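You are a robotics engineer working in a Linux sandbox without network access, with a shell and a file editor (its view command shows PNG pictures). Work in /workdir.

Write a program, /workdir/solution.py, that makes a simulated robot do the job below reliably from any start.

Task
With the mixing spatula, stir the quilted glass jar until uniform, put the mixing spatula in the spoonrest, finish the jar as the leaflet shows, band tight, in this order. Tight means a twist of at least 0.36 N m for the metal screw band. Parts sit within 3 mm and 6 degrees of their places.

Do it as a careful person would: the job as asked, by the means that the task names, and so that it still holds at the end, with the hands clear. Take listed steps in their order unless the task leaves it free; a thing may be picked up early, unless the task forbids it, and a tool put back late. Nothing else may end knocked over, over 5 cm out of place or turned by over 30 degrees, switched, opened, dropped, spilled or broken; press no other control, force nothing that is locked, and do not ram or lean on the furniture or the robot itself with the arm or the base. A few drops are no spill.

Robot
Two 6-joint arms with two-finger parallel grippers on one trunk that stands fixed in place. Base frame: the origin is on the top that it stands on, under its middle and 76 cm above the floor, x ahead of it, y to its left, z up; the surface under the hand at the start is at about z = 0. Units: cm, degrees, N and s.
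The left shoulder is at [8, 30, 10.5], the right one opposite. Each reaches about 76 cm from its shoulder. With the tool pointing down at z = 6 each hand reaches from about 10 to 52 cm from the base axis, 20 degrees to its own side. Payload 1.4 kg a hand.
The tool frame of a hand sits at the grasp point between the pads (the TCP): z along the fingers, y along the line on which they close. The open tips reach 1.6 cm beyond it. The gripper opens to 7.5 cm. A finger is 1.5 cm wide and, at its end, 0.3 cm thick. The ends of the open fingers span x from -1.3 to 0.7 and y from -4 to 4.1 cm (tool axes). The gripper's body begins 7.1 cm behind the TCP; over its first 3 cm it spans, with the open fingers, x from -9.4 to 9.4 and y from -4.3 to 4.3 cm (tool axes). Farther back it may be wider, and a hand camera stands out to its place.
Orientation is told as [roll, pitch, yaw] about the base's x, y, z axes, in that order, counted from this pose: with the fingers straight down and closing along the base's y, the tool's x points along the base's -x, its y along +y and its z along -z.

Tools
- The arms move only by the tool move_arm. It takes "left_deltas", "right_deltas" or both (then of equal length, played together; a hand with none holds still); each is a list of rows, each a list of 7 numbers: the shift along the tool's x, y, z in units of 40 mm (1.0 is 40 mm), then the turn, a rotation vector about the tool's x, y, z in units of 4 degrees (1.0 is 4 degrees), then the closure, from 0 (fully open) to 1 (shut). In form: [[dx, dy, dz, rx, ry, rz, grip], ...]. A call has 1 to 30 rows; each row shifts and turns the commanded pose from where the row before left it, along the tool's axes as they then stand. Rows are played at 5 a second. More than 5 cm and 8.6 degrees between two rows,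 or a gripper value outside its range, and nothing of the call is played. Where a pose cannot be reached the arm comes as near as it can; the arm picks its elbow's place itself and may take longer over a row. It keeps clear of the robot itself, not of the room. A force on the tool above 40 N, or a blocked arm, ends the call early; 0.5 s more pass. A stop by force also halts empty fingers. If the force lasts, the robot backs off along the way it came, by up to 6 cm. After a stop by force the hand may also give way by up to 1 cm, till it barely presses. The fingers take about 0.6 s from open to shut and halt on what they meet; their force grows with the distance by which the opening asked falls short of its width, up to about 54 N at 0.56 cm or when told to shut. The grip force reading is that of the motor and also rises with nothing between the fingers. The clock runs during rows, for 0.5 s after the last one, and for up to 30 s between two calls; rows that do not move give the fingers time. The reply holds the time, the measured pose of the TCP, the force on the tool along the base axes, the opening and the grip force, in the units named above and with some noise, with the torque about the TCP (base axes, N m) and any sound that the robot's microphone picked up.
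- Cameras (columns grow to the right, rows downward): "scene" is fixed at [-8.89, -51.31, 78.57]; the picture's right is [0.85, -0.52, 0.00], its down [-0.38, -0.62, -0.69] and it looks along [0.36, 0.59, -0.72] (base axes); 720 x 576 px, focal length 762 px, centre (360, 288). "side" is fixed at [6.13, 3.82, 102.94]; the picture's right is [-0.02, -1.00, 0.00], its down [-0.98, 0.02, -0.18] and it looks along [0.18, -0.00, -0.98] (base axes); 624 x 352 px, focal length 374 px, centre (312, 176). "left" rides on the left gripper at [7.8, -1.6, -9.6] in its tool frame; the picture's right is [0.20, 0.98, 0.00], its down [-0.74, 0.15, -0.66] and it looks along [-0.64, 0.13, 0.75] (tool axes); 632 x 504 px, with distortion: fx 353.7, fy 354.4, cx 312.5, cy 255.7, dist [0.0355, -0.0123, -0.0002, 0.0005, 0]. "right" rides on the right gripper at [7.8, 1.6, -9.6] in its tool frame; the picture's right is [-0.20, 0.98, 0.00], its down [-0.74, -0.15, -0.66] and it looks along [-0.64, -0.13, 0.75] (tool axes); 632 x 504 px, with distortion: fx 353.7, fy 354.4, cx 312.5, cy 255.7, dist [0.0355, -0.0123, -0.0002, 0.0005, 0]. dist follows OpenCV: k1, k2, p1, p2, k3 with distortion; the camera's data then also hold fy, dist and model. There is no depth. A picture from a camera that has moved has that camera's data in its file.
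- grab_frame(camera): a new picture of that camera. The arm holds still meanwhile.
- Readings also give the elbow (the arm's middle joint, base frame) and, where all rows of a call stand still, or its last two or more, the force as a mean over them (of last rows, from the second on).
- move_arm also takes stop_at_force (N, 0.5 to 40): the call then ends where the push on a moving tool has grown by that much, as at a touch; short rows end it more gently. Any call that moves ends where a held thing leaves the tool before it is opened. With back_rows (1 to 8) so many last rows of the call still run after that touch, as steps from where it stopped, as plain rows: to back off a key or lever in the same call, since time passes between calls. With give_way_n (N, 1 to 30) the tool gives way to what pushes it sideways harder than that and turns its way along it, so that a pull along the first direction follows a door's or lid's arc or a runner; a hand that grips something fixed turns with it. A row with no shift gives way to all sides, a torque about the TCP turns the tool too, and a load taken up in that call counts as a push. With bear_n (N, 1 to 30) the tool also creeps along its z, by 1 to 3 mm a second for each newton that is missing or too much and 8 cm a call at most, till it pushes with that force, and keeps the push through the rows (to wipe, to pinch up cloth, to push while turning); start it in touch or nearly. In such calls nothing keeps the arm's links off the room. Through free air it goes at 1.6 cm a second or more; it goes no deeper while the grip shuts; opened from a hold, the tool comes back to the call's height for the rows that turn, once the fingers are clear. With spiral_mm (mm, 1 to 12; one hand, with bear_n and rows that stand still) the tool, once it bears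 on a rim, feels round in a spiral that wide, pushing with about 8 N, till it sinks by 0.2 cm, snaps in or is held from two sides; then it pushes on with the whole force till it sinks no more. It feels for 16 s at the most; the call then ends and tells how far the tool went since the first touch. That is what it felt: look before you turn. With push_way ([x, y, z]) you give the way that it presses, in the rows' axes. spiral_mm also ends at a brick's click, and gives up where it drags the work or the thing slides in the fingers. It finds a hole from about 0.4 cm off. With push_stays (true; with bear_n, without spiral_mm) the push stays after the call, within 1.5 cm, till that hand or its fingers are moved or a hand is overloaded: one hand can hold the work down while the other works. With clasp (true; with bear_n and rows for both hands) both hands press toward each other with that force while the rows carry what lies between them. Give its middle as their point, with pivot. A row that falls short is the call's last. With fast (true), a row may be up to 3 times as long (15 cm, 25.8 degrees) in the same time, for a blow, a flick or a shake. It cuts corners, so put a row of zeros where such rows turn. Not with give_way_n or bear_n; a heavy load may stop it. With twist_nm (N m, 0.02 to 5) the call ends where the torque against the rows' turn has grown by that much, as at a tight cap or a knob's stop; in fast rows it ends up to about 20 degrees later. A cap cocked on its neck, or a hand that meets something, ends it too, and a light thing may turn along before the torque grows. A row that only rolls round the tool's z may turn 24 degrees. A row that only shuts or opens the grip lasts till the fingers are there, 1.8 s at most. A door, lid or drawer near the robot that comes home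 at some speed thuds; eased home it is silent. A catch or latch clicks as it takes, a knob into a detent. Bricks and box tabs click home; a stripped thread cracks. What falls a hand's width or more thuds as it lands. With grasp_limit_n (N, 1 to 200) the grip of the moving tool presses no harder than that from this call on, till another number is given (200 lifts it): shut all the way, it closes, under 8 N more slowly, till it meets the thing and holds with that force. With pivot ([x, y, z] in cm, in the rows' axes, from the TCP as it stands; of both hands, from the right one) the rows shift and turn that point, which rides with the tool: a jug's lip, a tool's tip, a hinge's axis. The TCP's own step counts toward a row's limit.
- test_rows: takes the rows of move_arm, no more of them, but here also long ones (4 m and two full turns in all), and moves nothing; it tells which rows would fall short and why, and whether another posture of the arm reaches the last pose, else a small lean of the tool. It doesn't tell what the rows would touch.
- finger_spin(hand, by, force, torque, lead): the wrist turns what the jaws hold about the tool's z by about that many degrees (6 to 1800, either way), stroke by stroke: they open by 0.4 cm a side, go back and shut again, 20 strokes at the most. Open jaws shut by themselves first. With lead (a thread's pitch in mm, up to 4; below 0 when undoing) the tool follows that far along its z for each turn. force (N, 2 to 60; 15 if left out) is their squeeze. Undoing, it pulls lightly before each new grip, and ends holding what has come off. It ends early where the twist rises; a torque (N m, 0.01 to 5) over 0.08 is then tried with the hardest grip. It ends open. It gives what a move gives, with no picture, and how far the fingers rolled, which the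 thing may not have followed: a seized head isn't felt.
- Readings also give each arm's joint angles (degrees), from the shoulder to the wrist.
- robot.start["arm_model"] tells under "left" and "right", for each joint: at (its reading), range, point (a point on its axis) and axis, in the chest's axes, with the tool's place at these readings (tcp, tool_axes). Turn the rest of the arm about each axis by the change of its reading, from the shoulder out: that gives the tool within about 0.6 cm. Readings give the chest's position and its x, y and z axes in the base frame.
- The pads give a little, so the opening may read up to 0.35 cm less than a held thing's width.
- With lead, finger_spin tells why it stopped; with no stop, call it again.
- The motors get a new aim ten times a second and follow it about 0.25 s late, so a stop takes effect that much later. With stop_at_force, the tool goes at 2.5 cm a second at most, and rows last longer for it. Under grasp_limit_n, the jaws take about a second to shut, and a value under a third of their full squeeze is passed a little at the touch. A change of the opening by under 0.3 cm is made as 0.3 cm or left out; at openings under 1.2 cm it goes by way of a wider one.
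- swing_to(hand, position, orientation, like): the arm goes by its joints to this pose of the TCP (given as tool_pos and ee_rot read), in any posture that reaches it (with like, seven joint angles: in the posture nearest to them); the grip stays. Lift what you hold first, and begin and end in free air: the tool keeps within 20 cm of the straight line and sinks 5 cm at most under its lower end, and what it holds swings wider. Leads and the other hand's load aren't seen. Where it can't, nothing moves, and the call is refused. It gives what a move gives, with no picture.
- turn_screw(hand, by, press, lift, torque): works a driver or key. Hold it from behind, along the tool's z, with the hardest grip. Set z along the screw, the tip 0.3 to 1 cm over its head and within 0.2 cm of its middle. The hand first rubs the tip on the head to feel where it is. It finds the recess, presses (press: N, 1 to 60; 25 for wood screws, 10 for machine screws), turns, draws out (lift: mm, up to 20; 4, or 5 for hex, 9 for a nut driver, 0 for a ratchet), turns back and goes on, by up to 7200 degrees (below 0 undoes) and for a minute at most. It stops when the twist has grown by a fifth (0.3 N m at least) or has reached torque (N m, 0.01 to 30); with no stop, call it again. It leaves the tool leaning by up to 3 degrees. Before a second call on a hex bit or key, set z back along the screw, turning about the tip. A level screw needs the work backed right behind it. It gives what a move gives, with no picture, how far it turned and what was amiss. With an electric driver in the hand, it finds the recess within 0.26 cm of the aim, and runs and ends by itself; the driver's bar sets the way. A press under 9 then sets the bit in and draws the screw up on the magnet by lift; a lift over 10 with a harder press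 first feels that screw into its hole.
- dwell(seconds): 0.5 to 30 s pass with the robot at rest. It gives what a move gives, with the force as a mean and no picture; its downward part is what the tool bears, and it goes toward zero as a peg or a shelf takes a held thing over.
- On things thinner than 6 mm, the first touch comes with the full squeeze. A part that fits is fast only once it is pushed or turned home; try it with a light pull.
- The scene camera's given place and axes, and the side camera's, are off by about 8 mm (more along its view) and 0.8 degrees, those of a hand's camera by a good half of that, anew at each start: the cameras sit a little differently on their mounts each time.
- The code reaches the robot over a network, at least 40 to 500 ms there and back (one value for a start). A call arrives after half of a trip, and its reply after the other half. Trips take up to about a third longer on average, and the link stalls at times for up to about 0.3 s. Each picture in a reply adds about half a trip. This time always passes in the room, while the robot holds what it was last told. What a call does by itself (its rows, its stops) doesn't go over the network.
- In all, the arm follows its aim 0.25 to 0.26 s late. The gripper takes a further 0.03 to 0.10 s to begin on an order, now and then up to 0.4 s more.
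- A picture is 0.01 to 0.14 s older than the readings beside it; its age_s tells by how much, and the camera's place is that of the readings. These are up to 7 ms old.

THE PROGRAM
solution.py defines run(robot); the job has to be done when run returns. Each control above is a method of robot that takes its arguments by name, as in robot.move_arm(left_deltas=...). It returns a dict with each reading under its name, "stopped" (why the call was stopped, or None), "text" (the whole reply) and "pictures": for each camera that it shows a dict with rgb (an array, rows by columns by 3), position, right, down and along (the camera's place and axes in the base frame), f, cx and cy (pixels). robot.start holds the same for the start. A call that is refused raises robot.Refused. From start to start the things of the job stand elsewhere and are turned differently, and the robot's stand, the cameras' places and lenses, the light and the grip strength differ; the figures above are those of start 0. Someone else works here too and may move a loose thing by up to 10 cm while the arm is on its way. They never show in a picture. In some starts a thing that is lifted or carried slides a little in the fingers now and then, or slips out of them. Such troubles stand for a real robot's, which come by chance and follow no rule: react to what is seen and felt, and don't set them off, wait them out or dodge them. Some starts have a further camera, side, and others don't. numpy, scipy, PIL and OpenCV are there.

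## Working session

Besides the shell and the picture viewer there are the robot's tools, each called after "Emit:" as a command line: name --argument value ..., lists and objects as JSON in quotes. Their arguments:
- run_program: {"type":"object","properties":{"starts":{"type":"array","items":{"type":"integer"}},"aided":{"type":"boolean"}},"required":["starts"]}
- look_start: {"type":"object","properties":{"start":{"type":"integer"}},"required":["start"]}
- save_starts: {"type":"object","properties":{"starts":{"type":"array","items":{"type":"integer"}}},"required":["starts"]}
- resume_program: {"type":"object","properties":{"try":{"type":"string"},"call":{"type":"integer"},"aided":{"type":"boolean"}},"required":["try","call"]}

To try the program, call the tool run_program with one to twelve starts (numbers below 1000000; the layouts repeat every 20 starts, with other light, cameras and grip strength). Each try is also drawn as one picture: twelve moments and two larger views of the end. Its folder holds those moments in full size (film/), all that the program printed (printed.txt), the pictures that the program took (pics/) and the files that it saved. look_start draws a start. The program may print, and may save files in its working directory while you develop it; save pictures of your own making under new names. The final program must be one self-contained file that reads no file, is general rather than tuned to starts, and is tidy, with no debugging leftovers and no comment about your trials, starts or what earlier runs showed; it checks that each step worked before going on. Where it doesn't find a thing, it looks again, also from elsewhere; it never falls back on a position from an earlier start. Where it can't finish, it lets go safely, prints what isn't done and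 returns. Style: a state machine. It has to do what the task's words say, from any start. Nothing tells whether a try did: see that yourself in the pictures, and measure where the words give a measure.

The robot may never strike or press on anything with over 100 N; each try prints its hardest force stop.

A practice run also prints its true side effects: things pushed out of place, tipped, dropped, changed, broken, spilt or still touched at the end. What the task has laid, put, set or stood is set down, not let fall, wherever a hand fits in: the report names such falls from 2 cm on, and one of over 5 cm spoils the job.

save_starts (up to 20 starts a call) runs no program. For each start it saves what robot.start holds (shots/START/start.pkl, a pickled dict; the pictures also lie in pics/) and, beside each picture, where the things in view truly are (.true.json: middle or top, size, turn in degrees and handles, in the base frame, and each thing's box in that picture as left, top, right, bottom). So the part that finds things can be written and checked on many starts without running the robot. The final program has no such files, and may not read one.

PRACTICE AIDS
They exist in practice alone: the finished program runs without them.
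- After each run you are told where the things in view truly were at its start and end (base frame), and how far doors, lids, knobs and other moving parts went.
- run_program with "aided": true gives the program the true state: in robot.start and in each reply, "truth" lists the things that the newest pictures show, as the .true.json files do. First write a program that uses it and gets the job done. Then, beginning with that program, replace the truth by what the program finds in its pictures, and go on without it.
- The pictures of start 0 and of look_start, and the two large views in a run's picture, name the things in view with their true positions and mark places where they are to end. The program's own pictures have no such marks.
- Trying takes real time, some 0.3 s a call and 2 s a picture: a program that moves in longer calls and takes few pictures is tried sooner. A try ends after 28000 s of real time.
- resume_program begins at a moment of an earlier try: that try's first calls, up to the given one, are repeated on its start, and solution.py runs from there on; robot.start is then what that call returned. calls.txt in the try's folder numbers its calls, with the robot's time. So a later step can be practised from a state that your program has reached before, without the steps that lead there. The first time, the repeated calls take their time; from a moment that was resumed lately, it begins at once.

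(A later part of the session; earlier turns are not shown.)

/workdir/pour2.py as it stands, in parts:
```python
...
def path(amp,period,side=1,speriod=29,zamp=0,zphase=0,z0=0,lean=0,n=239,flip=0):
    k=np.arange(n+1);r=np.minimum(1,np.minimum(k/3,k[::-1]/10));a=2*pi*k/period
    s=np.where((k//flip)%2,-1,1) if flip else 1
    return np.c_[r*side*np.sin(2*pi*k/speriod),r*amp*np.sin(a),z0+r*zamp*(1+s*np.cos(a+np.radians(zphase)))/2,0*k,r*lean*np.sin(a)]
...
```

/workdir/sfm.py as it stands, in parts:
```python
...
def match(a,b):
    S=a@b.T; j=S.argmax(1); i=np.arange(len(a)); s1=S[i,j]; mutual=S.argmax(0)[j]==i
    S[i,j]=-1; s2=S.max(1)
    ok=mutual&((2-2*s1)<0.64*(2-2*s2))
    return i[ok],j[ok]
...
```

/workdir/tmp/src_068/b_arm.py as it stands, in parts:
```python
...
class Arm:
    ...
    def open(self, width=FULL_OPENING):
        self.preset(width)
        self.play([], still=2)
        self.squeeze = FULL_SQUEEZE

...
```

View /workdir/tmp/a.png

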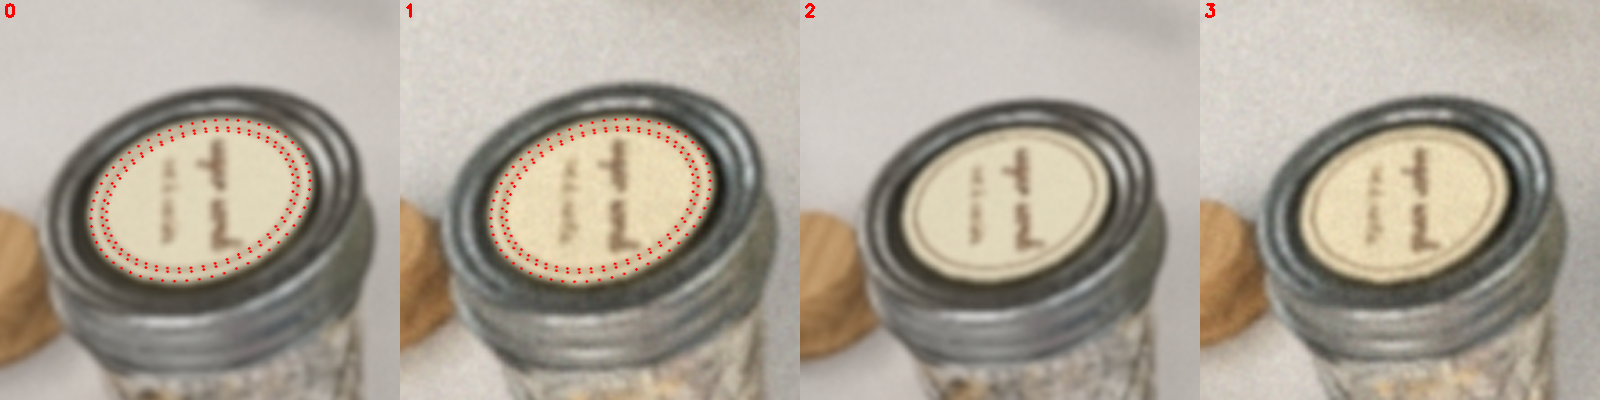

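```bash
cd /workdir && cat src/b_arm.py
```

```text
# ---------------------------------------------------------------- the robot

JOINTS = [0, 1, 3, 4, 5, 6]          # the readings also list a joint that cannot move
FULL_OPENING, FULL_SQUEEZE = 7.5, 54
FRICTION = np.array([0.28, 0.62, 0.42, 0.42, 0.48, 0.45])   # how far a joint trails its aim
FLEX = np.array([0, 0.04, 0.04, 0.45, 0.6, 0.6])            # sag per N m of weight
PLAY = np.array([0.13, 0.025, 0.01, 0.01, 0.03, 0.035])     # slack behind each motor
STIFFNESS = np.array([80, 80, 80, 10, 10, 10])              # N m per radian
SWIVEL, SHOULDER, WRIST = np.array([[1, 0, 0, 0, 0, 0], [0, 1, 0, 0, 0, 0], [0, 0, 0, 1, 1, 1]])
LINK_MASSES = np.array([0, 1.4, 1.0, 0.46, 0.35, 0.6])
HAND_CENTRE = (-3.4, 0, -10)
TIP = 1.55 * Z                       # the point between the fingers' ends
FINGERTIPS = np.array([[0.4, -4.0, 1.64], [0.4, 4.0, 1.64]])
FINGER = np.array([[0.7, 0, 1.6], [-0.6, 0, 1.5], [-4.5, 0, -4.1], [-9, 0, -6.5], [1.2, 0, -5.7],
                   [0.7, 0.35, 1.6], [0.9, 0.9, -1.0], [1.4, 2.8, -5.7], [1.4, 2.8, -7.2]])
PALM = np.array(list(itertools.product((-10.3, -6, -2, 1.5), (-4.3, 0, 4.3), (-7, -8.7))))
CAMERA_BODY = np.array(list(itertools.product((-1.4, 1.4), (-1.4, 1.4), (-2.6, 0.2))))
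HEADROOM = 12.0                      # hands travel above this height
MAST_ROOM = 7.0                      # and this far from the robot's own mast
PARKED = np.array([0, -20, 105, 70, 90, 0.0])
SIDEWAYS = np.array([0, 0, 130, -20, 90, 90.0])             # one finger above the other


class Chain:
    """Kinematics of one arm."""

    def __init__(self, start, side):
        model = start["arm_model"][side]
        chest = pose(start["chest position"], np.array(start["chest axes"]).T)
        self.home = np.array(model["at"])[JOINTS]
        self.low, self.high = np.array(model["range"])[JOINTS].T
        self.points = apply(chest, np.array(model["point"])[JOINTS])
        self.axes = unit(np.array(model["axis"])[JOINTS] @ chest[:3, :3].T)
        axes = Rotation.from_matrix(chest[:3, :3] @ np.array(model["tool_axes"]).T).as_matrix()
        self.tool = pose(apply(chest, model["tcp"]), axes)

    def frames(self, joints):
        """Tool pose, and a point on and the direction of each joint's axis."""
        rotation, shift = np.eye(3), np.zeros(3)
        points, axes = [], []
        for point, axis, angle in zip(self.points, self.axes, joints - self.home):
            points.append(rotation @ point + shift)
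            axes.append(rotation @ axis)
            rotation = rotation @ turn(axis * angle)
            shift = points[-1] - rotation @ point
        return pose(shift, rotation) @ self.tool, np.array(points), np.array(axes)

    def forward(self, joints):
        return self.frames(joints)[0]

    def solve(self, goal, seed):
        """Joint angles near seed for a tool pose, whatever their limits, or None."""
        joints = np.array(seed, float)
        for _ in range(60):
            tool, points, axes = self.frames(joints)
            twist = cv2.Rodrigues(goal[:3, :3] @ tool[:3, :3].T)[0].ravel()
            error = np.r_[goal[:3, 3] - tool[:3, 3], 15 * twist]
            if np.linalg.norm(error) < 1e-3:
                return joints
            jacobian = np.vstack([np.cross(axes, tool[:3, 3] - points).T, 15 * axes.T])
            step = np.degrees(np.linalg.solve(jacobian.T @ jacobian + 0.1 * np.eye(6),
                                              jacobian.T @ error))
            joints += step * min(1, 20 / np.abs(step).max())
        return None

    def margin(self, joints):
        """Distance to the nearest joint limit."""
        if joints is None:
            return -np.inf
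        return np.minimum(joints - self.low, self.high - joints).min()

    def sag(self, joints):
        """How far the links' weight bends each joint beyond its reading."""
        tool, points, axes = self.frames(joints)
        centres = np.vstack([(points[:4] + points[1:5]) / 2, points[5], apply(tool, HAND_CENTRE)])
        weights = np.outer(LINK_MASSES, -0.0981 * Z)
        torques = [np.cross(centres[j:] - points[j], weights[j:]).sum(0) @ axes[j]
                   for j in range(6)]
        return FLEX * torques


class View:
    """A picture with the pose of its camera."""

    def __init__(self, picture, camera):
        self.rgb = np.ascontiguousarray(picture["rgb"], np.uint8)
        self.grey = cv2.cvtColor(self.rgb, cv2.COLOR_RGB2GRAY)
        self.focal = np.array([picture["f"], picture.get("fy", picture["f"])], float)
        self.centre = np.array([picture["cx"], picture["cy"]], float)
        self.distortion = np.array(picture.get("dist", np.zeros(5)), float)
        self.camera = camera
        self.joints = self.tool = self.opening = None

    def project(self, points):
        local = apply(inverse(self.camera), points)
        xy = np.clip(local[..., :2] / np.maximum(local[..., 2:], 0.01), -30, 30)
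        r2 = np.minimum((xy * xy).sum(-1, keepdims=True), 2)
        k1, k2 = self.distortion[:2]
        return xy * (1 + k1 * r2 + k2 * r2 * r2) * self.focal + self.centre

    def local_rays(self, pixels):
        """Unit directions of pixels in the camera's own axes."""
        raw = (np.asarray(pixels, float).reshape(-1, 1, 2) - self.centre) / self.focal
        xy = cv2.undistortPoints(raw, np.eye(3), self.distortion).reshape(-1, 2)
        return unit(np.c_[xy, np.ones(len(xy))])


def stated_camera(picture):
    axes = np.array([picture["right"], picture["down"], picture["along"]], float).T
    return pose(picture["position"], Rotation.from_matrix(axes).as_matrix())


def tips_at(position, rotation):
    """The tool pose with the fingers' ends at a position."""
    return pose(position, rotation) @ pose(-TIP)


class Arm:
    """One arm, steered in true (calibrated) poses, with its joints' friction fed forward."""

    def __init__(self, rig, side):
        start = rig.robot.start
        self.rig, self.side = rig, side
        self.chain = Chain(start, side)
        self.base = self.chain.points[0]
        self.stated_mount = inverse(self.chain.tool) @ stated_camera(start["pictures"][side])
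        self.mount, self.offsets, self.support = self.stated_mount, np.zeros(6), 0
        self.joints = self.goal = self.chain.home      # read and wanted joint angles
        self.lead = np.zeros(6)                        # the motors' aim is goal + lead
        self.slack = np.zeros(6)
        self.aim = None                                # the commanded pose, where known
        self.push, self.push_point = 0.0, TIP          # a downward push, and where it acts
        self.closure, self.squeeze = 0.0, FULL_SQUEEZE
        self.held, self.hold = None, np.eye(4)         # what it grips, and its pose in the hand
        self.askew = False                             # whether that needs a new grip
        self.note(start)

    def note(self, reply):
        """Take in the readings of a reply."""
        def reading(name):
            return np.array(reply[f"{self.side}_{name}"], float)

        rotation = Rotation.from_euler("xyz", reading("ee_rot"), degrees=True).as_matrix() @ DOWN
        coarse = reading("joint angles")[JOINTS]
        fine = self.chain.solve(pose(reading("tool_pos"), rotation), coarse)
        joints = coarse if fine is None else fine
        self.slack = np.clip(self.slack + joints - self.joints, -PLAY, PLAY)
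        self.joints = joints
        self.force = reading("mean force" if f"{self.side}_mean force" in reply else "wrist_force")
        self.torque = reading("wrist_torque")
        self.opening = float(reading("grip_width"))

    def true_pose(self, joints):
        return self.chain.forward(joints + self.chain.sag(joints) + self.offsets)

    @property
    def pose(self):
        return self.true_pose(self.joints - self.slack)

    @property
    def target(self):
        return self.true_pose(self.goal)

    def joints_for(self, tool, seed=None):
        """Readings at which the hand truly has this pose, or None."""
        if seed is None:
            swivel = heading(tool[:3, 3] - self.base) * self.chain.axes[0, 2]
            seed = np.array([swivel, 15, 90, 55, 90, 0])
        joints = self.chain.solve(tool, seed + self.offsets)
        if joints is None:
            return None
        joints[5] = wrap(joints[5])
        return joints - self.offsets - self.chain.sag(joints)

    def posture(self, tool, seed=None):
        """Readings for a pose; where the wrist cannot bend so far, the hand leans a little."""
        axis = np.cross(direction(self.bearing_of(tool)), Z)
        for lean in np.arange(0, 15, 0.5):
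            joints = self.joints_for(tips_at(apply(tool, TIP), turn(lean * axis) @ tool[:3, :3]), seed)
            if joints is not None and joints[3] < self.chain.high[3] - 1:
                break
        require(self.chain.margin(joints) >= 0,
                f"the {self.side} hand cannot reach {tool[:3, 3].round(1)}")
        return joints

    def bearing_of(self, frame):
        return heading(frame[:3, 3] - self.base)

    def margin(self, *tools):
        """Least room to a joint limit over a run of poses."""
        least, joints = np.inf, None
        for tool in tools:
            joints = self.joints_for(tool, joints)
            least = min(least, self.chain.margin(joints))
        return least

    def may_go(self, *tools):
        """Whether the robot lets the hand through these poses; it keeps it off its own body."""
        if self.aim is None:
            self.play([], still=1)
        aims = [self.aim] + [self.chain.forward(self.joints_for(tool)) for tool in tools]
        steps = [inverse(a) @ b for a, b in zip(aims, aims[1:])]
        rows = [np.r_[step[:3, 3] / 4, turn_vector(step) / 4, self.closure].tolist() for step in steps]
        reply = self.rig.robot.test_rows(**{f"{self.side}_deltas": rows})
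        return "robot's body" not in reply["text"]

    def anchor(self):
        """Give the motors an aim that is known again: where the arm stands."""
        joints = np.clip(self.joints, self.chain.low + 1, self.chain.high - 1)
        tool = self.chain.forward(joints)
        angles = Rotation.from_matrix(tool[:3, :3] @ DOWN).as_euler("xyz", degrees=True)
        try:
            self.rig.call("swing_to", hand=self.side, position=tool[:3, 3].tolist(),
                          orientation=angles.tolist(), like=np.insert(joints, 2, 0).tolist())
            self.aim = tool
        except self.rig.robot.Refused:
            self.aim = None
        self.goal, self.lead, self.push = joints, np.zeros(6), 0.0

    def play(self, path, still=0):
        """Run through joint angles, one row each, then stand for some rows."""
        if self.aim is None:
            self.anchor()
        if self.aim is None:
            self.aim = self.chain.forward(self.goal)
        path = list(path) + [path[-1] if len(path) else self.goal] * still
        for first in range(0, len(path), 30):
            rows = []
            for goal in path[first:first + 30]:
                lead = self.lead + 5 * (goal - self.goal)
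                reach = FRICTION + PLAY
                lead = np.clip(lead, np.minimum(self.lead, -reach), np.maximum(self.lead, reach))
                self.slack = np.clip(self.slack + goal - self.goal, -PLAY, PLAY)
                self.joints = self.joints + goal - self.goal
                rows.append(self.row(goal, lead))
            self.send(rows)

    def row(self, goal, lead):
        """The row to a new aim. The robot rounds rows, so the rest is carried over."""
        torques = self.levers(goal, self.push_point) @ Z * -self.push / 100
        aim = np.clip(goal + lead + np.degrees(torques / STIFFNESS),
                      self.chain.low + 0.3, self.chain.high - 0.3)
        self.goal, self.lead = goal, lead
        step = inverse(self.aim) @ self.chain.forward(aim)
        shift, twist = step[:3, 3].round(2), turn_vector(step).round(2)
        self.aim = self.aim @ pose(shift, turn(twist))
        return [*(shift / 4).tolist(), *(twist / 4).tolist(), self.closure]

    def send(self, rows):
        try:
            reply = self.rig.call("move_arm", **{f"{self.side}_deltas": rows}, grasp_limit_n=self.squeeze)
        except self.rig.robot.Refused as refusal:
            self.anchor()
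            raise StepFailed(f"a move of the {self.side} arm was refused: {refusal}")
        stopped = reply["stopped"] or any("out of reach" in key for key in reply)
        if stopped:
            self.anchor()
        if self.held and self.opening < 0.4 * self.held.width:
            lost, self.held = self.held, None
            raise StepFailed(f"the {lost.name} slipped out of the hand")
        require(not stopped, f"the {self.side} arm stopped: {reply['stopped'] or 'out of reach'}")

    def swing(self, *postures, pace=1.0, still=0):
        """Go through postures on straight lines in joint space."""
        path, last = [], self.goal
        for posture in np.array(postures, float):
            samples = [self.chain.forward(q) for q in np.linspace(last, posture, 9)]
            length, angle = 8 * np.max([gap(a, b) for a, b in zip(samples, samples[1:])], 0)
            count = int(max(length / 2.8, angle / 6, np.abs(posture - last).max() / 8) / pace) + 1
            path += list(np.linspace(last, posture, count + 1)[1:])
            last = posture
        self.play(path, still)

    def outline(self, opening):
        """Points on the surface of the hand, in the tool's frame."""
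        finger = FINGER + Y * opening / 2
        finger = np.array([(a + b) / 2 for a, b in itertools.combinations_with_replacement(finger, 2)])
        return np.vstack([finger, finger * (1, -1, 1), PALM, apply(self.mount, CAMERA_BODY)])

    def raised(self, joints):
        """A posture nearby in which the hand and its load are clear of all that stands."""
        points = self.outline(FULL_OPENING * (1 - self.closure))
        if self.held:
            points = np.vstack([points, apply(self.hold, self.held.corners())])
        for _ in range(40):
            tool = self.true_pose(joints)
            x, y, z = apply(tool, points).T
            low, close = z.min() < HEADROOM, np.hypot(x, y).min() < MAST_ROOM
            if not (low or close):
                break
            moved = self.joints_for(shifted(tool, 0.6 * (Z if low else X)), joints)
            joints = moved if self.chain.margin(moved) > 2 else joints - (SHOULDER if low else SWIVEL)
        return joints

    def travel(self, posture, still=1):
        """Go to a posture over all that stands on the table."""
        way = [self.raised(joints) for joints in np.linspace(self.goal, posture, 10)]
        self.swing(*way, posture, still=still)

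    def follow(self, tools, still=0):
        """Run through tool poses, one row each."""
        path = [self.goal]
        for tool in tools:
            path.append(self.posture(tool, path[-1]))
        self.play(path[1:], still)

    def move(self, *tools, speed=10.0, still=0):
        """Go through tool poses on straight lines, at speed cm a second."""
        path, last = [], self.target
        for tool in tools:
            length, angle = gap(last, tool)
            count = int(max(5 * length / speed, angle / min(6, 2 + speed / 2))) + 1
            path += [blend(last, tool, (k + 1) / count) for k in range(count)]
            last = tool
        self.follow(path, still)

    def shift(self, by, speed=6.0, still=0):
        self.move(shifted(self.target, by), speed=speed, still=still)

    def settle(self, tool, point=TIP, within=0.05, tries=8):
        """Bring a point of the tool exactly over its place at the given pose.

        Only the wrist moves. It backs off and comes again each time, since a
        sticking joint does not follow a small change of its aim.
        """
        wanted, overshoot = apply(tool, point), np.zeros(6)
        for count in range(tries):
            error = (wanted - apply(self.pose, point))[:2]
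            if np.linalg.norm(error) < within * (1 + count / 12):
                break
            levers = np.radians(self.levers(self.joints, point))[3:, :2]
            change = np.linalg.solve(levers @ levers.T + 0.002 * np.eye(3), levers @ error)
            goal = self.joints + np.r_[0, 0, 0, np.clip(change, -2, 2)]
            back, forth = -WRIST * (FRICTION + 0.6), WRIST * (0.8 * FRICTION - overshoot)
            self.send([self.row(goal, lead) for lead in (back, back, forth)])
            overshoot += (self.joints - goal) / (count + 2)
        self.goal, self.lead = self.joints, self.goal + self.lead - self.joints

    def dip(self, depth, point=TIP):
        """Lower a point of the tool by the shoulder alone; the other joints stay stuck."""
        depth = max(0, depth)
        angle = -depth / np.radians(self.levers(self.joints, point))[1, 2]
        goals = np.linspace(self.joints, self.joints + SHOULDER * angle, int(depth / 0.2) + 3)
        self.send([self.row(goal, SHOULDER * FRICTION) for goal in [*goals, goals[-1], goals[-1]]])
        self.goal = self.joints

    def land(self, tool, height, point=TIP, within=0.07):
        """Come down exactly on a pose from a height over it; tells how much too high it ends."""
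        joints = self.posture(tool, self.goal)
        above = self.true_pose(joints + SHOULDER * height / np.radians(self.levers(joints, point))[1, 2])
        self.move(above, speed=4)
        self.settle(above, point, within)
        self.dip(apply(self.pose, point)[2] - apply(tool, point)[2], point)
        return apply(self.pose, point)[2] - apply(tool, point)[2]

    def press(self, force, point=TIP):
        """Bear straight down on what a point of the tool touches."""
        self.push_point = point
        rows = []
        for self.push in np.linspace(self.push, force, int(abs(force - self.push) / 4) + 2):
            rows.append(self.row(self.goal, self.lead))
        self.send(rows + [self.row(self.goal, self.lead) for _ in range(3)])

    def levers(self, joints, point):
        """How a point of the tool moves for a radian of each joint."""
        tool, points, axes = self.chain.frames(joints + self.offsets)
        return np.cross(axes, apply(tool, point) - points)

    def preset(self, width=FULL_OPENING):
        """Give the fingers an opening during the next move."""
        self.closure, self.held = float(np.clip(1 - width / FULL_OPENING, 0, 1)), None

    def open(self, width=FULL_OPENING):
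        self.preset(width)
        self.play([], still=2)
        self.squeeze = FULL_SQUEEZE

    def shut(self, squeeze=FULL_SQUEEZE):
        self.closure, self.squeeze = 1.0, squeeze
        self.play([], still=4)

    def one_sided(self, widths, finger):
        """Run through openings while the finger on that side (1 or -1) stays where it is."""
        start, rows = self.target @ pose(finger * Y * FULL_OPENING * (1 - self.closure) / 2), []
        for width in widths:
            self.preset(width)
            goal = self.posture(start @ pose(-finger * Y * width / 2), self.goal)
            rows.append(self.row(goal, np.clip(self.lead + 5 * (goal - self.goal), -FRICTION, FRICTION)))
        self.send(rows)

    def look(self):
        picture = self.rig.robot.grab_frame(camera=self.side)["pictures"][self.side]
        view = View(picture, self.pose @ self.mount)
        view.tool, view.opening = self.pose, self.opening
        view.joints = self.joints - self.slack + self.chain.sag(self.joints)
        return view


class Rig:
    """The robot with its two arms."""

    def __init__(self, robot):
        self.robot = robot
        self.left, self.right = Arm(self, "left"), Arm(self, "right")

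    def call(self, name, **arguments):
        reply = getattr(self.robot, name)(**arguments)
        self.left.note(reply)
        self.right.note(reply)
        return reply

    def feel(self):
        """Take force readings at rest."""
        self.call("dwell", seconds=0.6)
```

```bash
cd /workdir && ls runs | tr '\n' ' ' | cut -c1-3000; echo; cat > tmp/margins.py <<'E'
import sys,glob,pickle,re,collections;sys.path.insert(0,'/workdir')
import numpy as np
rows=collections.defaultdict(list)
for f in sorted(glob.glob('/workdir/runs/06[024-9]_*/log.txt')+glob.glob('/workdir/runs/059_*/log.txt')):
    run=f.split('/')[-2].replace('_start','_');st=None;last={}
    for l in open(f):
        m=re.match(r'== (.*) call',l)
        if m: st=m[1]
        m=re.match(r"\s+fit \d+ (\S+) (\S*) (\[.*?\]) .* q([\d.]+) d([\d.]+)",l)
        if m:
            k=(st,m[1],m[2],re.sub(r'[^lr]','',m[3]),m[3]);last[k]=max(last.get(k,0),float(m[4]))
    for k,q in last.items(): rows[k[:4]].append((q,run))
for k,v in rows.items():
    v.sort();print(k,len(v),'med %.2f'%v[len(v)//2][0],' '.join('%.2f(%s)'%x for x in v[:4]))
E
python tmp/margins.py
```

```text
002_start8 003_start0 003_start13 003_start8 004_start8 005_start8 006_start0 006_start13 006_start8 007_start8 008_start8 009_start8 010_start8 011_start8 012_start8 013_start8 014_start8 015_start8 016_start8 017_start8 018_start8 019_start8 020_start8 021_start8 022_start8 023_start8 024_start8 025_start8 026_start8 027_start8 028_start8 029_start8 030_start8 031_start8 032_start8 033_start8 034_start8 035_start8 036_start8 037_start8 038_start8 039_start8 040_start8 041_start8 042_start8 043_start8 044_start8 045_start8 046_start0 046_start13 046_start14 047_start14 048_start14 049_start0 049_start13 049_start14 049_start5 050_start0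 050_start13 050_start14 051_start0 052_start0 052_start13 052_start14 053_start14 054_start1 054_start2 054_start3 055_start1 055_start10 055_start11 055_start2 055_start3 055_start4 055_start6 055_start7 055_start9 056_start12 056_start14 056_start15 056_start16 056_start17 056_start18 056_start19 056_start5 057_start15 057_start16 057_start17 057_start19 057_start20 057_start21 057_start22 057_start23 057_start24 057_start26 058_start14 058_start15 058_start16 058_start17 058_start19 058_start20 058_start21 058_start22 058_start23 058_start24 058_start26 058_start5 059_start27 059_start28 059_start29 059_start30 059_start31 059_start32 059_start33 059_start34 059_start35 059_start36 059_start37 059_start38 060_start15 060_start27 060_start33 060_start34 060_start40 060_start41 060_start42 060_start43 060_start45 060_start50 060_start52 060_start57 061_start60 061_start61 061_start62 061_start63 061_start64 061_start65 061_start66 061_start67 061_start68 061_start69 061_start70 061_start71 062_start33 062_start40 062_start57 062_start61 062_start63 062_start65 062_start66 062_start68 063_start72 063_start73 063_start74 063_start75 063_start76 063_start77 063_start78 063_start79 063_start80 063_start81 063_start82 063_start83 064_start1 064_start10 064_start11 064_start13 064_start15 064_start16 064_start2 064_start3 064_start4 064_start6 064_start7 064_start9 065_start1 065_start10 065_start11 065_start13 065_start15 065_start16 065_start2 065_start3 065_start4 065_start6 065_start7 065_start9 066_start1 066_start10 066_start11 066_start13 066_start15 066_start17 066_start2 066_start3 066_start4 066_start6 066_start7 066_start8 067_start1 067_start10 067_start11 067_start13 067_start15 067_start17 067_start2 067_start3 067_start4 067_start6 067_start7 067_start8 068_start1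 068_start10 068_start11 068_start13 068_start15 068_start17 068_start2 068_start3 068_start4 068_start6 068_start7 068_start8 069_start1 069_start14 069_start16 069_start2 069_start26 069_start3 069_start4 069_start5 069_start57 069_start75 069_start81 069_start9 

('take the spatula', 'spatula', '', 'r') 302 med 0.68 0.01(059_27) 0.01(066_2) 0.01(067_15) 0.04(067_10)
('stir', 'jar', '', 'll') 132 med 0.61 0.52(069_57) 0.54(059_32) 0.55(069_16) 0.56(060_27)
('stir', 'spatula', '_held', 'll') 132 med 0.80 0.38(069_4) 0.56(069_4) 0.69(069_5) 0.70(069_75)
('stir', 'spatula', '_held', 'l') 556 med 0.80 0.61(067_13) 0.62(065_16) 0.62(066_15) 0.62(068_1)
('lay the spatula in the spoonrest', 'spoonrest', '', 'r') 73 med 0.88 0.62(069_14) 0.63(068_11) 0.63(068_6) 0.63(069_16)
('lay the spatula in the spoonrest', 'spatula', '_held', 'r') 72 med 0.71 0.54(068_17) 0.55(060_33) 0.56(064_16) 0.57(069_75)
('lay the spatula in the spoonrest', 'spatula', '', 'r') 67 med 0.64 0.53(064_9) 0.53(068_6) 0.56(060_50) 0.57(069_9)
('take the lid', 'lid', '', 'l') 80 med 0.81 0.63(069_9) 0.64(059_33) 0.64(060_33) 0.64(060_40)
('lay the lid on', 'lid', '_held', 'l') 39 med 0.86 0.80(059_30) 0.80(062_33) 0.81(059_33) 0.82(062_66)
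('lay the lid on', 'jar', '', 'l') 39 med 0.69 0.58(069_16) 0.60(059_38) 0.61(069_57) 0.63(062_61)
('lay the lid on', 'lid', '', 'l') 39 med 0.74 0.68(059_28) 0.68(062_63) 0.69(069_5) 0.70(060_57)
('centre the lid', 'lid', '', 'l') 165 med 0.70 0.52(059_33) 0.56(059_34) 0.56(060_33) 0.56(060_33)
('take the band', 'band', '', 'l') 78 med 0.69 0.58(069_16) 0.59(059_31) 0.60(062_66) 0.61(069_16)
('start the band', 'band', '_held', 'l') 39 med 0.73 0.60(069_16) 0.63(062_63) 0.64(059_28) 0.64(062_68)
('start the band', 'lid', '', 'l') 39 med 0.76 0.65(062_66) 0.67(059_37) 0.67(062_33) 0.68(060_33)
('tighten the band', 'band', '', 'l') 40 med 0.74 0.67(069_16) 0.67(069_57) 0.69(059_30) 0.70(060_57)
('tighten the band', 'band', '', 'r') 40 med 0.72 0.65(059_30) 0.67(059_30) 0.67(062_40) 0.68(060_57)
('take the label', 'label', '', 'l') 40 med 0.87 0.18(059_33) 0.71(069_16) 0.78(060_57) 0.78(062_57)
('take the label', '?', '_label', 'l') 39 med 0.87 0.63(060_33) 0.65(062_66) 0.76(060_57) 0.76(069_5)
('stick the label on', 'band', '', 'r') 164 med 0.73 0.60(069_57) 0.61(060_57) 0.63(059_30) 0.64(060_43)
('stick the label on', 'band', '', 'l') 125 med 0.71 0.56(062_57) 0.58(060_57) 0.59(060_57) 0.60(060_41)
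('stick the label on', 'label', '_label', 'l') 22 med 0.74 0.59(059_33) 0.64(059_28) 0.66(059_37) 0.68(059_32)
('stick the label on', 'label', 'abel', 'r') 21 med 0.76 0.54(059_30) 0.60(059_37) 0.63(059_30) 0.63(059_35)
('smooth the label', 'band', '', 'r') 45 med 0.80 0.68(060_57) 0.69(069_57) 0.69(069_57) 0.69(069_57)
('smooth the label', 'label', '', 'r') 45 med 0.75 0.47(069_9) 0.48(069_9) 0.49(069_9) 0.51(069_57)
('take the collar', 'collar', '', 'l') 56 med 0.68 0.62(060_15) 0.63(059_29) 0.63(059_38) 0.64(059_30)
('fit the collar', 'collar', '_held', 'l') 28 med 0.72 0.65(060_27) 0.65(060_33) 0.66(059_38) 0.66(069_16)
('fit the collar', 'band', '', 'l') 28 med 0.63 0.56(069_16) 0.61(059_29) 0.61(060_15) 0.61(060_33)
('seat the collar', 'collar', '', 'l') 56 med 0.60 0.53(060_57) 0.55(059_38) 0.55(060_57) 0.55(069_16)
('take the scoop', 'scoop', '', 'l') 57 med 0.79 0.34(059_35) 0.71(059_30) 0.72(059_30) 0.72(060_45)
('stand the scoop in its ear', 'collar', '', 'r') 64 med 0.60 0.55(059_30) 0.55(059_30) 0.55(060_27) 0.55(060_50)
('stand the scoop in its ear', 'collar', '', 'l') 92 med 0.62 0.54(059_30) 0.55(060_43) 0.55(069_16) 0.56(059_29)
('stand the scoop in its ear', 'scoop', '_held', 'lr') 51 med 0.88 0.81(060_57) 0.82(059_30) 0.82(060_42) 0.83(060_27)
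('stand the scoop in its ear', 'scoop', '', 'l') 28 med 0.65 0.59(060_57) 0.61(069_16) 0.62(059_38) 0.63(059_31)
('take the vial', 'vial', '', 'l') 60 med 0.67 0.17(060_33) 0.19(060_33) 0.21(060_33) 0.30(059_35)
('stand the vial in its ear', 'collar', '', 'r') 69 med 0.62 0.55(060_57) 0.56(059_30) 0.56(060_50) 0.57(059_30)
('stand the vial in its ear', 'collar', '', 'l') 97 med 0.55 0.34(060_33) 0.50(069_16) 0.51(069_16) 0.52(059_28)
('stand the vial in its ear', 'vial', '_held', 'lr') 54 med 0.69 0.60(059_30) 0.60(059_30) 0.60(060_57) 0.61(060_33)
('stand the vial in its ear', 'vial', '', 'l') 27 med 0.78 0.70(069_16) 0.74(059_30) 0.75(060_27) 0.75(060_57)
('stick the label on', 'label', '_label', 'lr') 103 med 0.75 0.53(060_57) 0.54(060_57) 0.59(060_33) 0.61(060_57)
('stir', 'jar', '', 'l') 156 med 0.59 0.46(066_11) 0.46(066_13) 0.46(068_3) 0.47(067_13)
('take the spatula', 'jar', '', 'll') 25 med 0.57 0.52(069_2) 0.53(069_2) 0.54(069_2) 0.54(069_2)
('stir', '?', 'hare', 'l') 34 med 0.55 0.41(069_16) 0.41(069_5) 0.42(069_5) 0.44(069_16)
('stand the scoop in its ear', 'scoop', '', 'lr') 13 med 0.72 0.68(069_16) 0.70(069_26) 0.71(069_14) 0.72(069_14)
('stand the vial in its ear', 'vial', '', 'lr') 15 med 0.65 0.57(069_16) 0.60(069_16) 0.61(069_16) 0.62(069_14)
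```

```bash
cd /workdir && grep -v "land\|shut" runs/069_start57/log.txt | sed -n 1,62p | cut -c1-170; grep -n -B8 -A6 "missed the lid" runs/069_start9/log.txt | cut -c1-170
```

```text
== survey the table call 0 t 0 22:36:33
   find jar [31.03  5.3  -0.32] 0 T [31.1, 5.1, 5.1] -90.0
   find lid [21.76 14.76  2.01] 0 T [22.0, 14.5, 2.1] -95.0
   find band [28.26 25.13 -0.38] 0 T [28.5, 24.9, 0.8] -60.0
   find label [43.25 30.67  3.37] 0 T [43.4, 30.4, 3.9] -90.0
   find collar [42.02 12.33  0.31] 0 T [42.2, 12.1, 1.7] -90.0
   find scoop [46.49 24.25  0.13] 0 T [46.6, 24.0, 4.5] -90.0
   find vial [46.5  18.72  0.16] 0 T [46.6, 18.5, 3.6] -90.0
   find spatula [ 18.18 -19.21   0.29] 0 T [18.4, -19.3, 0.3] 0.0
   find spoonrest [41.86 -7.15 -0.82] 90 T [42.0, -7.5, 0.4] -90.0
   find board [42.78 19.72 -0.65] 0 T [43.0, 19.5, 2.0] -90.0
== take the spatula call 62 t 104.9 22:40:43
   fit 21 spatula  ['r66'] [ 18.27 -19.28   0.15] y1 t0 q0.63 d0.18 T [18.4, -19.3, 0.3] 
   fit 22 spatula  ['r68'] [ 18.25 -19.14   0.09] y-0 t0 q0.59 d0.15 T [18.4, -19.3, 0.3] 
      ~ 80 spatula [ 23.1 -18.1   0.3] y0 t0
   fit 23 spatula  ['r82'] [ 22.99 -17.98   0.07] y-0 t0 q0.58 d0.04 T [23.1, -18.1, 0.3] 
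   fit 24 spatula  ['r85'] [ 23.04 -18.06   0.1 ] y0 t0 q0.46 d0.10 T [23.1, -18.1, 0.3] 
!! take the spatula 85 the spatula is no longer where it was
== take the spatula call 89 t 178.9 22:41:47
   find spatula [ 22.81 -17.97   0.22] 0 T [23.1, -18.1, 0.3] 0.0
   fit 28 spatula  ['r110'] [ 22.84 -17.99   0.29] y-1 t0 q0.42 d0.07 T [23.1, -18.1, 0.3] 
!! take the spatula 110 the spatula is no longer where it was
== take the spatula call 114 t 231.2 22:42:36
   find spatula [ 22.89 -18.02   0.17] 0 T [23.1, -18.1, 0.3] 0.0
   fit 32 spatula  ['r135'] [ 22.78 -18.09   0.19] y-1 t0 q0.50 d0.14 T [23.1, -18.1, 0.3] 
      ~ 136 spatula [ 28.7 -20.    0.3] y0 t0
   fit 33 spatula  ['r137'] [ 22.8  -18.3    0.27] y-1 t0 q0.24 d0.23 T [28.7, -20.0, 0.3] 
!! take the spatula 137 the spatula is no longer where it was
== take the spatula call 141 t 286.2 22:43:30
   find spatula [ 26.96 -19.87   0.16] 0 T [28.7, -20.0, 0.3] 0.0
   fit 37 spatula  ['r162'] [ 28.59 -20.08  -0.06] y-1 t0 q0.51 d1.66 T [28.7, -20.0, 0.3] 
   fit 38 spatula  ['r164'] [ 28.81 -19.96  -0.16] y-0 t0 q0.54 d0.27 T [28.7, -20.0, 0.3] 
== stir call 168 t 344.1 22:44:23
   fit 39 jar  ['l171', 'l173'] [30.98  5.22 -0.35] y0 t0 q0.52 d0.10 T [31.1, 5.1, 5.1] 
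   fit 40 spatula _held ['l171', 'l173'] [31.14  5.24 20.44] y15 t90 q0.81 d0.24 T [31.0, 5.0, 20.7] 90
   fit 41 spatula _held ['l179'] [31.    5.2  18.98] y-154 t90 q0.75 d0.16 T [30.9, 4.9, 19.4] 90
   fit 42 spatula _held ['l188'] [31.    5.1  18.97] y-60 t88 q0.73 d0.08 T [31.0, 4.8, 19.4] 89
      ~ 189 jar [31.3  4.9  5.1] y-90 t0
   fit 43 ? hare ['l195'] [31.22  5.19 -0.49] y0 t0 q0.53 d0.29 T None 
   brown_share 196 (np.float64(0.151), [31.3, 4.9, 5.1], -90.0, '22:52:34')
   fit 44 jar  ['l199', 'l201'] [31.09  5.12 -0.29] y0 t0 q0.57 d0.16 T [31.3, 4.9, 5.1] 
   fit 45 spatula _held ['l199', 'l201'] [30.91  5.24 20.97] y144 t93 q0.76 d0.30 T [30.6, 5.0, 21.2] 91
   fit 46 spatula _held ['l207'] [31.14  5.19 19.  ] y161 t90 q0.72 d0.29 T [31.0, 4.9, 19.4] 89
   fit 47 spatula _held ['l216'] [31.04  5.24 19.05] y-155 t90 q0.80 d0.07 T [30.8, 5.0, 19.4] 88
   fit 48 ? hare ['l223'] [31.25  5.12 -0.48] y0 t0 q0.59 d0.23 T None 
   brown_share 224 (np.float64(0.112), [31.3, 4.9, 5.1], -90.0, '22:59:40')
   fit 49 jar  ['l227', 'l229'] [31.18  5.1  -0.31] y0 t0 q0.57 d0.09 T [31.3, 4.9, 5.1] 
   fit 50 spatula _held ['l227', 'l229'] [30.78  5.32 20.44] y-26 t88 q0.78 d0.37 T [30.7, 5.0, 20.7] 88
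   fit 51 spatula _held ['l235'] [31.27  5.09 19.33] y14 t90 q0.81 d0.12 T [31.1, 4.8, 19.7] 90
   fit 52 spatula _held ['l244'] [31.18  5.12 18.9 ] y-116 t90 q0.73 d0.14 T [31.1, 4.8, 19.3] 89
   fit 53 ? hare ['l251'] [31.05  4.92 -0.38] y0 t0 q0.46 d0.23 T None 
   brown_share 252 (np.float64(0.094), [31.4, 4.8, 5.1], -91.0, '23:07:01')
== lay the spatula in the spoonrest call 253 t 628.5 23:07:02
   fit 54 spoonrest  ['r257'] [41.79 -6.75 -0.57] y90 t0 q0.86 d0.47 T [42.0, -7.5, 0.4] 
   fit 55 spatula _held ['r257'] [41.82 -7.44  6.4 ] y90 t0 q0.72 d0.39 T [41.8, -7.5, 6.9] 1
      ~ 264 spatula [41.9 -6.9  0.7] y90 t0
   fit 56 spatula  ['r266'] [41.57 -6.27  0.98] y90 t0 q0.59 d0.54 T [41.9, -6.9, 0.7] 
== take the lid call 267 t 654.2 23:07:42
   fit 57 lid  ['l270'] [21.96 14.83  1.9 ] y0 t0 q0.84 d0.24 T [22.0, 14.5, 2.1] 
   fit 58 lid  ['l272'] [21.98 14.78  1.91] y0 t0 q0.78 d0.05 T [22.0, 14.5, 2.1] 
== lay the lid on call 277 t 671.4 23:07:57
   fit 59 lid _held ['l280'] [34.11 11.65 12.76] y0 t0 q0.87 d0.06 T [33.9, 11.3, 13.1] 1
44-      ~ 166 spatula [41.9 -7.3  0.7] y92 t0
45-   fit 40 spatula  ['r168'] [41.01 -6.57  1.15] y91 t0 q0.57 d0.70 T [41.9, -7.3, 0.7] 
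46-== take the lid call 169 t 445.5 23:04:16
47-   fit 41 lid  ['l172'] [21.29 13.99  2.3 ] y-90 t0 q0.70 d0.13 T [21.8, 13.7, 2.1] 
48-   fit 42 lid  ['l174'] [21.37 13.92  2.11] y-90 t0 q0.63 d0.22 T [21.8, 13.7, 2.1] 
49-   land 177 [ 0.1  -0.21  0.56]
50-      ~ 178 lid [22.4 13.7  2.2] y-96 t5
51-   shut 178 5.67 [0.  0.4 0.3]
52:!! take the lid 178 the fingers missed the lid
53-      ~ 179 lid [23.  13.8  2.3] y-97 t8
54-      ~ 180 lid [23.1 13.8  2.1] y-97 t0
55-== take the lid call 183 t 468.3 23:04:36
56-   fit 43 lid  ['l186'] [22.53 14.06  2.28] y-100 t0 q0.70 d1.18 T [23.1, 13.8, 2.1] 
57-   fit 44 lid  ['l188'] [22.62 13.92  2.05] y-100 t0 q0.64 d0.28 T [23.1, 13.8, 2.1] 
58-   land 191 [-0.03  0.05 -0.01]
```

```bash
cd /workdir && cat > tmp/margins2.py <<'E'
import sys,glob,pickle,re,collections;sys.path.insert(0,'/workdir')
import numpy as np
good=collections.defaultdict(list);bad=collections.defaultdict(list)
for f in sorted(glob.glob('/workdir/runs/06[024-9]_*/log.txt')+glob.glob('/workdir/runs/05[6-9]_*/log.txt')):
    run=f.split('/')[-2].replace('_start','_');st=None;last={}
    for l in open(f):
        m=re.match(r'== (.*) call',l)
        if m: st=m[1]
        m=re.match(r"\s+fit \d+ (\S+) (\S*) (\[.*?\]) \[(.*?)\] y.* q([\d.]+) d([\d.]+) T \[(.*?)\]",l)
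        if m and m[2] in('','_held'):
            F=np.array(m[4].split(),float);T=np.array(m[7].split(','),float);e=np.hypot(*(F-T)[:2])
            k=(st,m[1],m[2],m[3]);last[k]=max(last.get(k,(0,)),(float(m[5]),e))
    for k,(q,e) in last.items(): (good if e<1.3 else bad)[k[1:3]].append((q,run,e,k[0][:9]))
for k in good:
    v=sorted(good[k]);w=sorted(bad[k])[::-1]
    print(k,len(v),'GOOD',' '.join('%.2f(%s)'%x[:2] for x in v[:5]),'\n      BAD',len(w),' '.join('%.2f(%s %.1f %s)'%x for x in w[:9]))
E
python tmp/margins2.py
```

```text
('spatula', '') 374 GOOD 0.42(069_57) 0.46(069_57) 0.49(060_57) 0.50(056_19) 0.50(069_57) 
      BAD 73 0.84(064_13 2.3 take the ) 0.82(064_13 2.1 take the ) 0.80(064_13 2.4 take the ) 0.79(064_13 2.5 take the ) 0.79(064_13 2.4 take the ) 0.79(064_13 2.2 take the ) 0.78(069_3 1.4 take the ) 0.78(065_3 1.4 take the ) 0.78(064_13 2.3 take the )
('jar', '') 367 GOOD 0.46(066_11) 0.46(066_13) 0.46(068_3) 0.47(067_13) 0.47(067_6) 
      BAD 33 0.75(056_12 2.0 lay the l) 0.73(059_32 2.0 lay the l) 0.69(069_81 1.4 stir) 0.68(069_81 1.3 stir) 0.68(060_52 1.9 lay the l) 0.67(069_81 1.5 stir) 0.67(069_81 1.3 stir) 0.67(060_41 1.5 stir) 0.67(060_41 1.3 lay the l)
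('spatula', '_held') 723 GOOD 0.38(069_4) 0.54(068_17) 0.55(060_33) 0.56(056_17) 0.56(064_16) 
      BAD 91 0.86(065_6 1.3 stir) 0.86(060_41 1.3 stir) 0.86(056_12 2.0 stir) 0.85(069_5 1.4 stir) 0.85(066_11 1.3 stir) 0.85(060_41 1.3 stir) 0.84(069_81 1.5 stir) 0.84(069_81 1.4 stir) 0.84(069_5 1.4 stir)
('spoonrest', '') 65 GOOD 0.62(069_14) 0.63(069_16) 0.64(068_7) 0.65(064_16) 0.68(064_10) 
      BAD 26 0.93(056_5 1.6 lay the s) 0.91(065_3 1.4 lay the s) 0.91(059_32 3.1 lay the s) 0.90(065_6 1.6 lay the s) 0.90(065_13 1.8 lay the s) 0.90(065_11 1.5 lay the s) 0.90(065_1 1.5 lay the s) 0.90(064_11 1.7 lay the s) 0.90(057_26 1.6 lay the s)
('lid', '') 515 GOOD 0.49(057_16) 0.50(057_24) 0.52(057_24) 0.52(058_16) 0.52(058_16) 
      BAD 48 0.90(069_81 1.5 take the ) 0.90(060_52 1.7 take the ) 0.90(060_41 1.4 take the ) 0.90(060_41 1.4 take the ) 0.89(060_45 1.3 take the ) 0.89(056_12 1.7 take the ) 0.88(060_45 1.4 take the ) 0.86(069_81 1.4 take the ) 0.86(062_61 1.4 take the )
('lid', '_held') 64 GOOD 0.78(057_22) 0.80(059_30) 0.80(062_33) 0.81(058_22) 0.81(059_33) 
      BAD 5 0.90(056_12 2.4 lay the l) 0.88(058_21 1.3 lay the l) 0.86(059_32 2.3 lay the l) 0.85(056_5 1.3 lay the l) 0.84(060_52 2.3 lay the l)
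('band', '') 630 GOOD 0.40(057_16) 0.40(057_22) 0.45(057_17) 0.45(057_20) 0.45(057_22) 
      BAD 78 0.83(069_81 1.4 stick the) 0.82(069_81 1.4 smooth th) 0.82(059_32 1.6 stick the) 0.81(069_81 1.3 stick the) 0.81(060_52 1.8 tighten t) 0.81(060_52 1.7 stick the) 0.81(059_32 1.8 smooth th) 0.81(056_18 1.3 take the ) 0.80(060_52 1.8 smooth th)
('band', '_held') 62 GOOD 0.59(058_16) 0.60(069_16) 0.61(057_16) 0.61(058_16) 0.63(057_22) 
      BAD 10 0.83(056_12 2.1 start the) 0.77(060_41 1.3 start the) 0.77(058_21 1.5 start the) 0.76(069_81 1.3 start the) 0.75(060_52 2.1 start the) 0.74(059_32 2.3 start the) 0.71(062_61 1.4 start the) 0.70(069_5 1.3 start the) 0.70(058_5 1.4 start the)
('label', '') 74 GOOD 0.47(069_9) 0.48(069_9) 0.49(069_9) 0.51(069_57) 0.51(069_57) 
      BAD 31 0.91(056_12 3.9 take the ) 0.90(069_81 1.9 take the ) 0.90(062_65 2.2 take the ) 0.88(060_52 3.9 take the ) 0.88(060_41 1.8 take the ) 0.88(059_32 3.9 take the ) 0.88(056_18 1.6 take the ) 0.87(069_26 2.0 take the ) 0.87(062_61 1.8 take the )
('collar', '_held') 30 GOOD 0.65(060_27) 0.65(060_33) 0.66(059_38) 0.66(069_16) 0.67(059_34) 
      BAD 2 0.72(060_52 1.7 fit the c) 0.71(059_32 1.7 fit the c)
('collar', '') 427 GOOD 0.50(069_16) 0.51(069_16) 0.52(059_28) 0.52(059_29) 0.52(059_30) 
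      BAD 71 0.73(060_52 3.0 take the ) 0.73(060_45 1.6 take the ) 0.73(059_32 3.0 take the ) 0.71(069_81 1.6 take the ) 0.70(069_26 1.7 take the ) 0.70(060_41 1.6 take the ) 0.70(057_26 1.6 take the ) 0.69(060_45 1.5 take the ) 0.69(060_33 1.4 take the )
('scoop', '_held') 58 GOOD 0.81(060_57) 0.82(059_30) 0.82(060_42) 0.83(057_19) 0.83(060_27) 
      BAD 4 0.90(060_52 1.7 stand the) 0.89(060_52 1.7 stand the) 0.89(059_32 1.9 stand the) 0.85(059_32 1.9 stand the)
('scoop', '') 84 GOOD 0.34(059_35) 0.59(060_57) 0.61(069_16) 0.62(059_38) 0.63(059_31) 
      BAD 26 0.85(059_38 1.6 take the ) 0.81(057_26 1.8 take the ) 0.80(069_26 1.8 take the ) 0.80(060_52 3.6 take the ) 0.80(060_33 1.7 take the ) 0.79(069_81 1.7 take the ) 0.79(069_81 1.6 take the ) 0.79(060_41 1.6 take the ) 0.79(059_32 3.7 take the )
('vial', '_held') 56 GOOD 0.60(059_30) 0.60(059_30) 0.60(060_57) 0.61(060_33) 0.61(060_42) 
      BAD 7 0.75(060_52 2.1 stand the) 0.74(059_32 2.2 stand the) 0.74(059_32 2.1 stand the) 0.72(060_41 1.3 stand the) 0.70(060_52 2.0 stand the) 0.68(059_32 2.2 stand the) 0.66(060_52 2.2 stand the)
('vial', '') 82 GOOD 0.17(060_33) 0.19(060_33) 0.21(060_33) 0.57(069_16) 0.59(069_16) 
      BAD 32 0.79(069_81 1.4 stand the) 0.78(059_32 2.2 stand the) 0.77(060_52 2.1 stand the) 0.76(060_41 1.4 stand the) 0.75(069_5 1.3 stand the) 0.72(069_81 1.5 take the ) 0.72(059_38 1.5 take the ) 0.70(069_81 1.6 take the ) 0.70(060_41 1.6 take the )
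```

```bash
cd /workdir && cat > tmp/margins3.py <<'E'
import sys,glob,pickle,re,collections;sys.path.insert(0,'/workdir')
import numpy as np
rows=collections.defaultdict(list)
for f in sorted(glob.glob('/workdir/runs/06[024-9]_*/log.txt')+glob.glob('/workdir/runs/05[9]_*/log.txt')):
    run=f.split('/')[-2].replace('_start','_');off={}
    for l in open(f):
        m=re.match(r"\s+find (\S+) \[(.*?)\] .* T \[(.*?)\]",l)
        if m: off[m[1]]=(np.array(m[2].split(),float)-np.array(m[3].split(','),float))[:2]
        m=re.match(r"\s+fit \d+ (\S+)  (\[.*?\]) \[(.*?)\] y.* q([\d.]+) d([\d.]+) T \[(.*?)\]",l)
        if m and m[1] in off:
            e=np.linalg.norm((np.array(m[3].split(),float)-np.array(m[6].split(','),float))[:2]-off[m[1]])
            if float(m[4])<.55: rows[m[1]].append((float(m[4]),e,run))
for k,v in rows.items():
    print(k,' '.join('%.2f/%.1f'%x[:2] for x in sorted(v)[:45]))
E
python tmp/margins3.py
```

```text
spatula 0.01/6.2 0.01/6.7 0.01/10.0 0.04/6.3 0.05/9.0 0.05/9.6 0.21/9.3 0.24/5.9 0.32/3.2 0.42/0.0 0.46/0.2 0.49/0.2 0.50/0.1 0.51/1.6 0.52/3.1 0.53/0.2 0.53/0.7 0.53/1.3 0.54/1.9
collar 0.34/1.1 0.50/0.1 0.51/0.1 0.52/0.1 0.52/0.2 0.52/0.3 0.52/0.3 0.52/0.3 0.52/0.4 0.52/0.4 0.52/0.4 0.52/0.5 0.53/0.1 0.53/0.1 0.53/0.1 0.53/0.1 0.53/0.1 0.53/0.2 0.53/0.2 0.53/0.2 0.53/0.2 0.53/0.2 0.53/0.3 0.53/0.3 0.53/0.3 0.53/0.3 0.53/0.4 0.53/0.4 0.53/1.0 0.54/0.1 0.54/0.1 0.54/0.1 0.54/0.2 0.54/0.2 0.54/0.2 0.54/0.2 0.54/0.3 0.54/0.4 0.54/0.6 0.54/0.9
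jar 0.46/0.0 0.46/0.1 0.46/0.3 0.47/0.0 0.47/0.2 0.48/0.3 0.49/0.0 0.49/0.1 0.49/0.2 0.50/0.1 0.50/0.1 0.51/0.0 0.51/0.1 0.51/0.1 0.52/0.0 0.52/0.0 0.52/0.1 0.52/0.1 0.52/0.1 0.52/0.1 0.52/0.2 0.52/0.2 0.52/0.2 0.52/0.2 0.53/0.0 0.53/0.0 0.53/0.0 0.53/0.1 0.53/0.1 0.53/0.1 0.53/0.1 0.53/0.1 0.53/0.2 0.53/0.2 0.53/0.2 0.53/0.2 0.54/0.0 0.54/0.0 0.54/0.1 0.54/0.1 0.54/0.1 0.54/0.1 0.54/0.1 0.54/0.1 0.54/0.1
lid 0.52/0.3
label 0.18/3.4 0.47/0.7 0.48/0.8 0.49/0.7 0.51/0.3 0.51/0.4 0.51/0.4 0.52/0.2 0.53/0.5
scoop 0.34/1.8 0.49/0.3 0.50/0.3 0.50/1.4 0.51/0.8 0.53/1.1
vial 0.17/1.5 0.19/1.5 0.21/1.6 0.30/1.3 0.46/0.8 0.52/0.9 0.53/1.0 0.53/1.2 0.54/1.2
```

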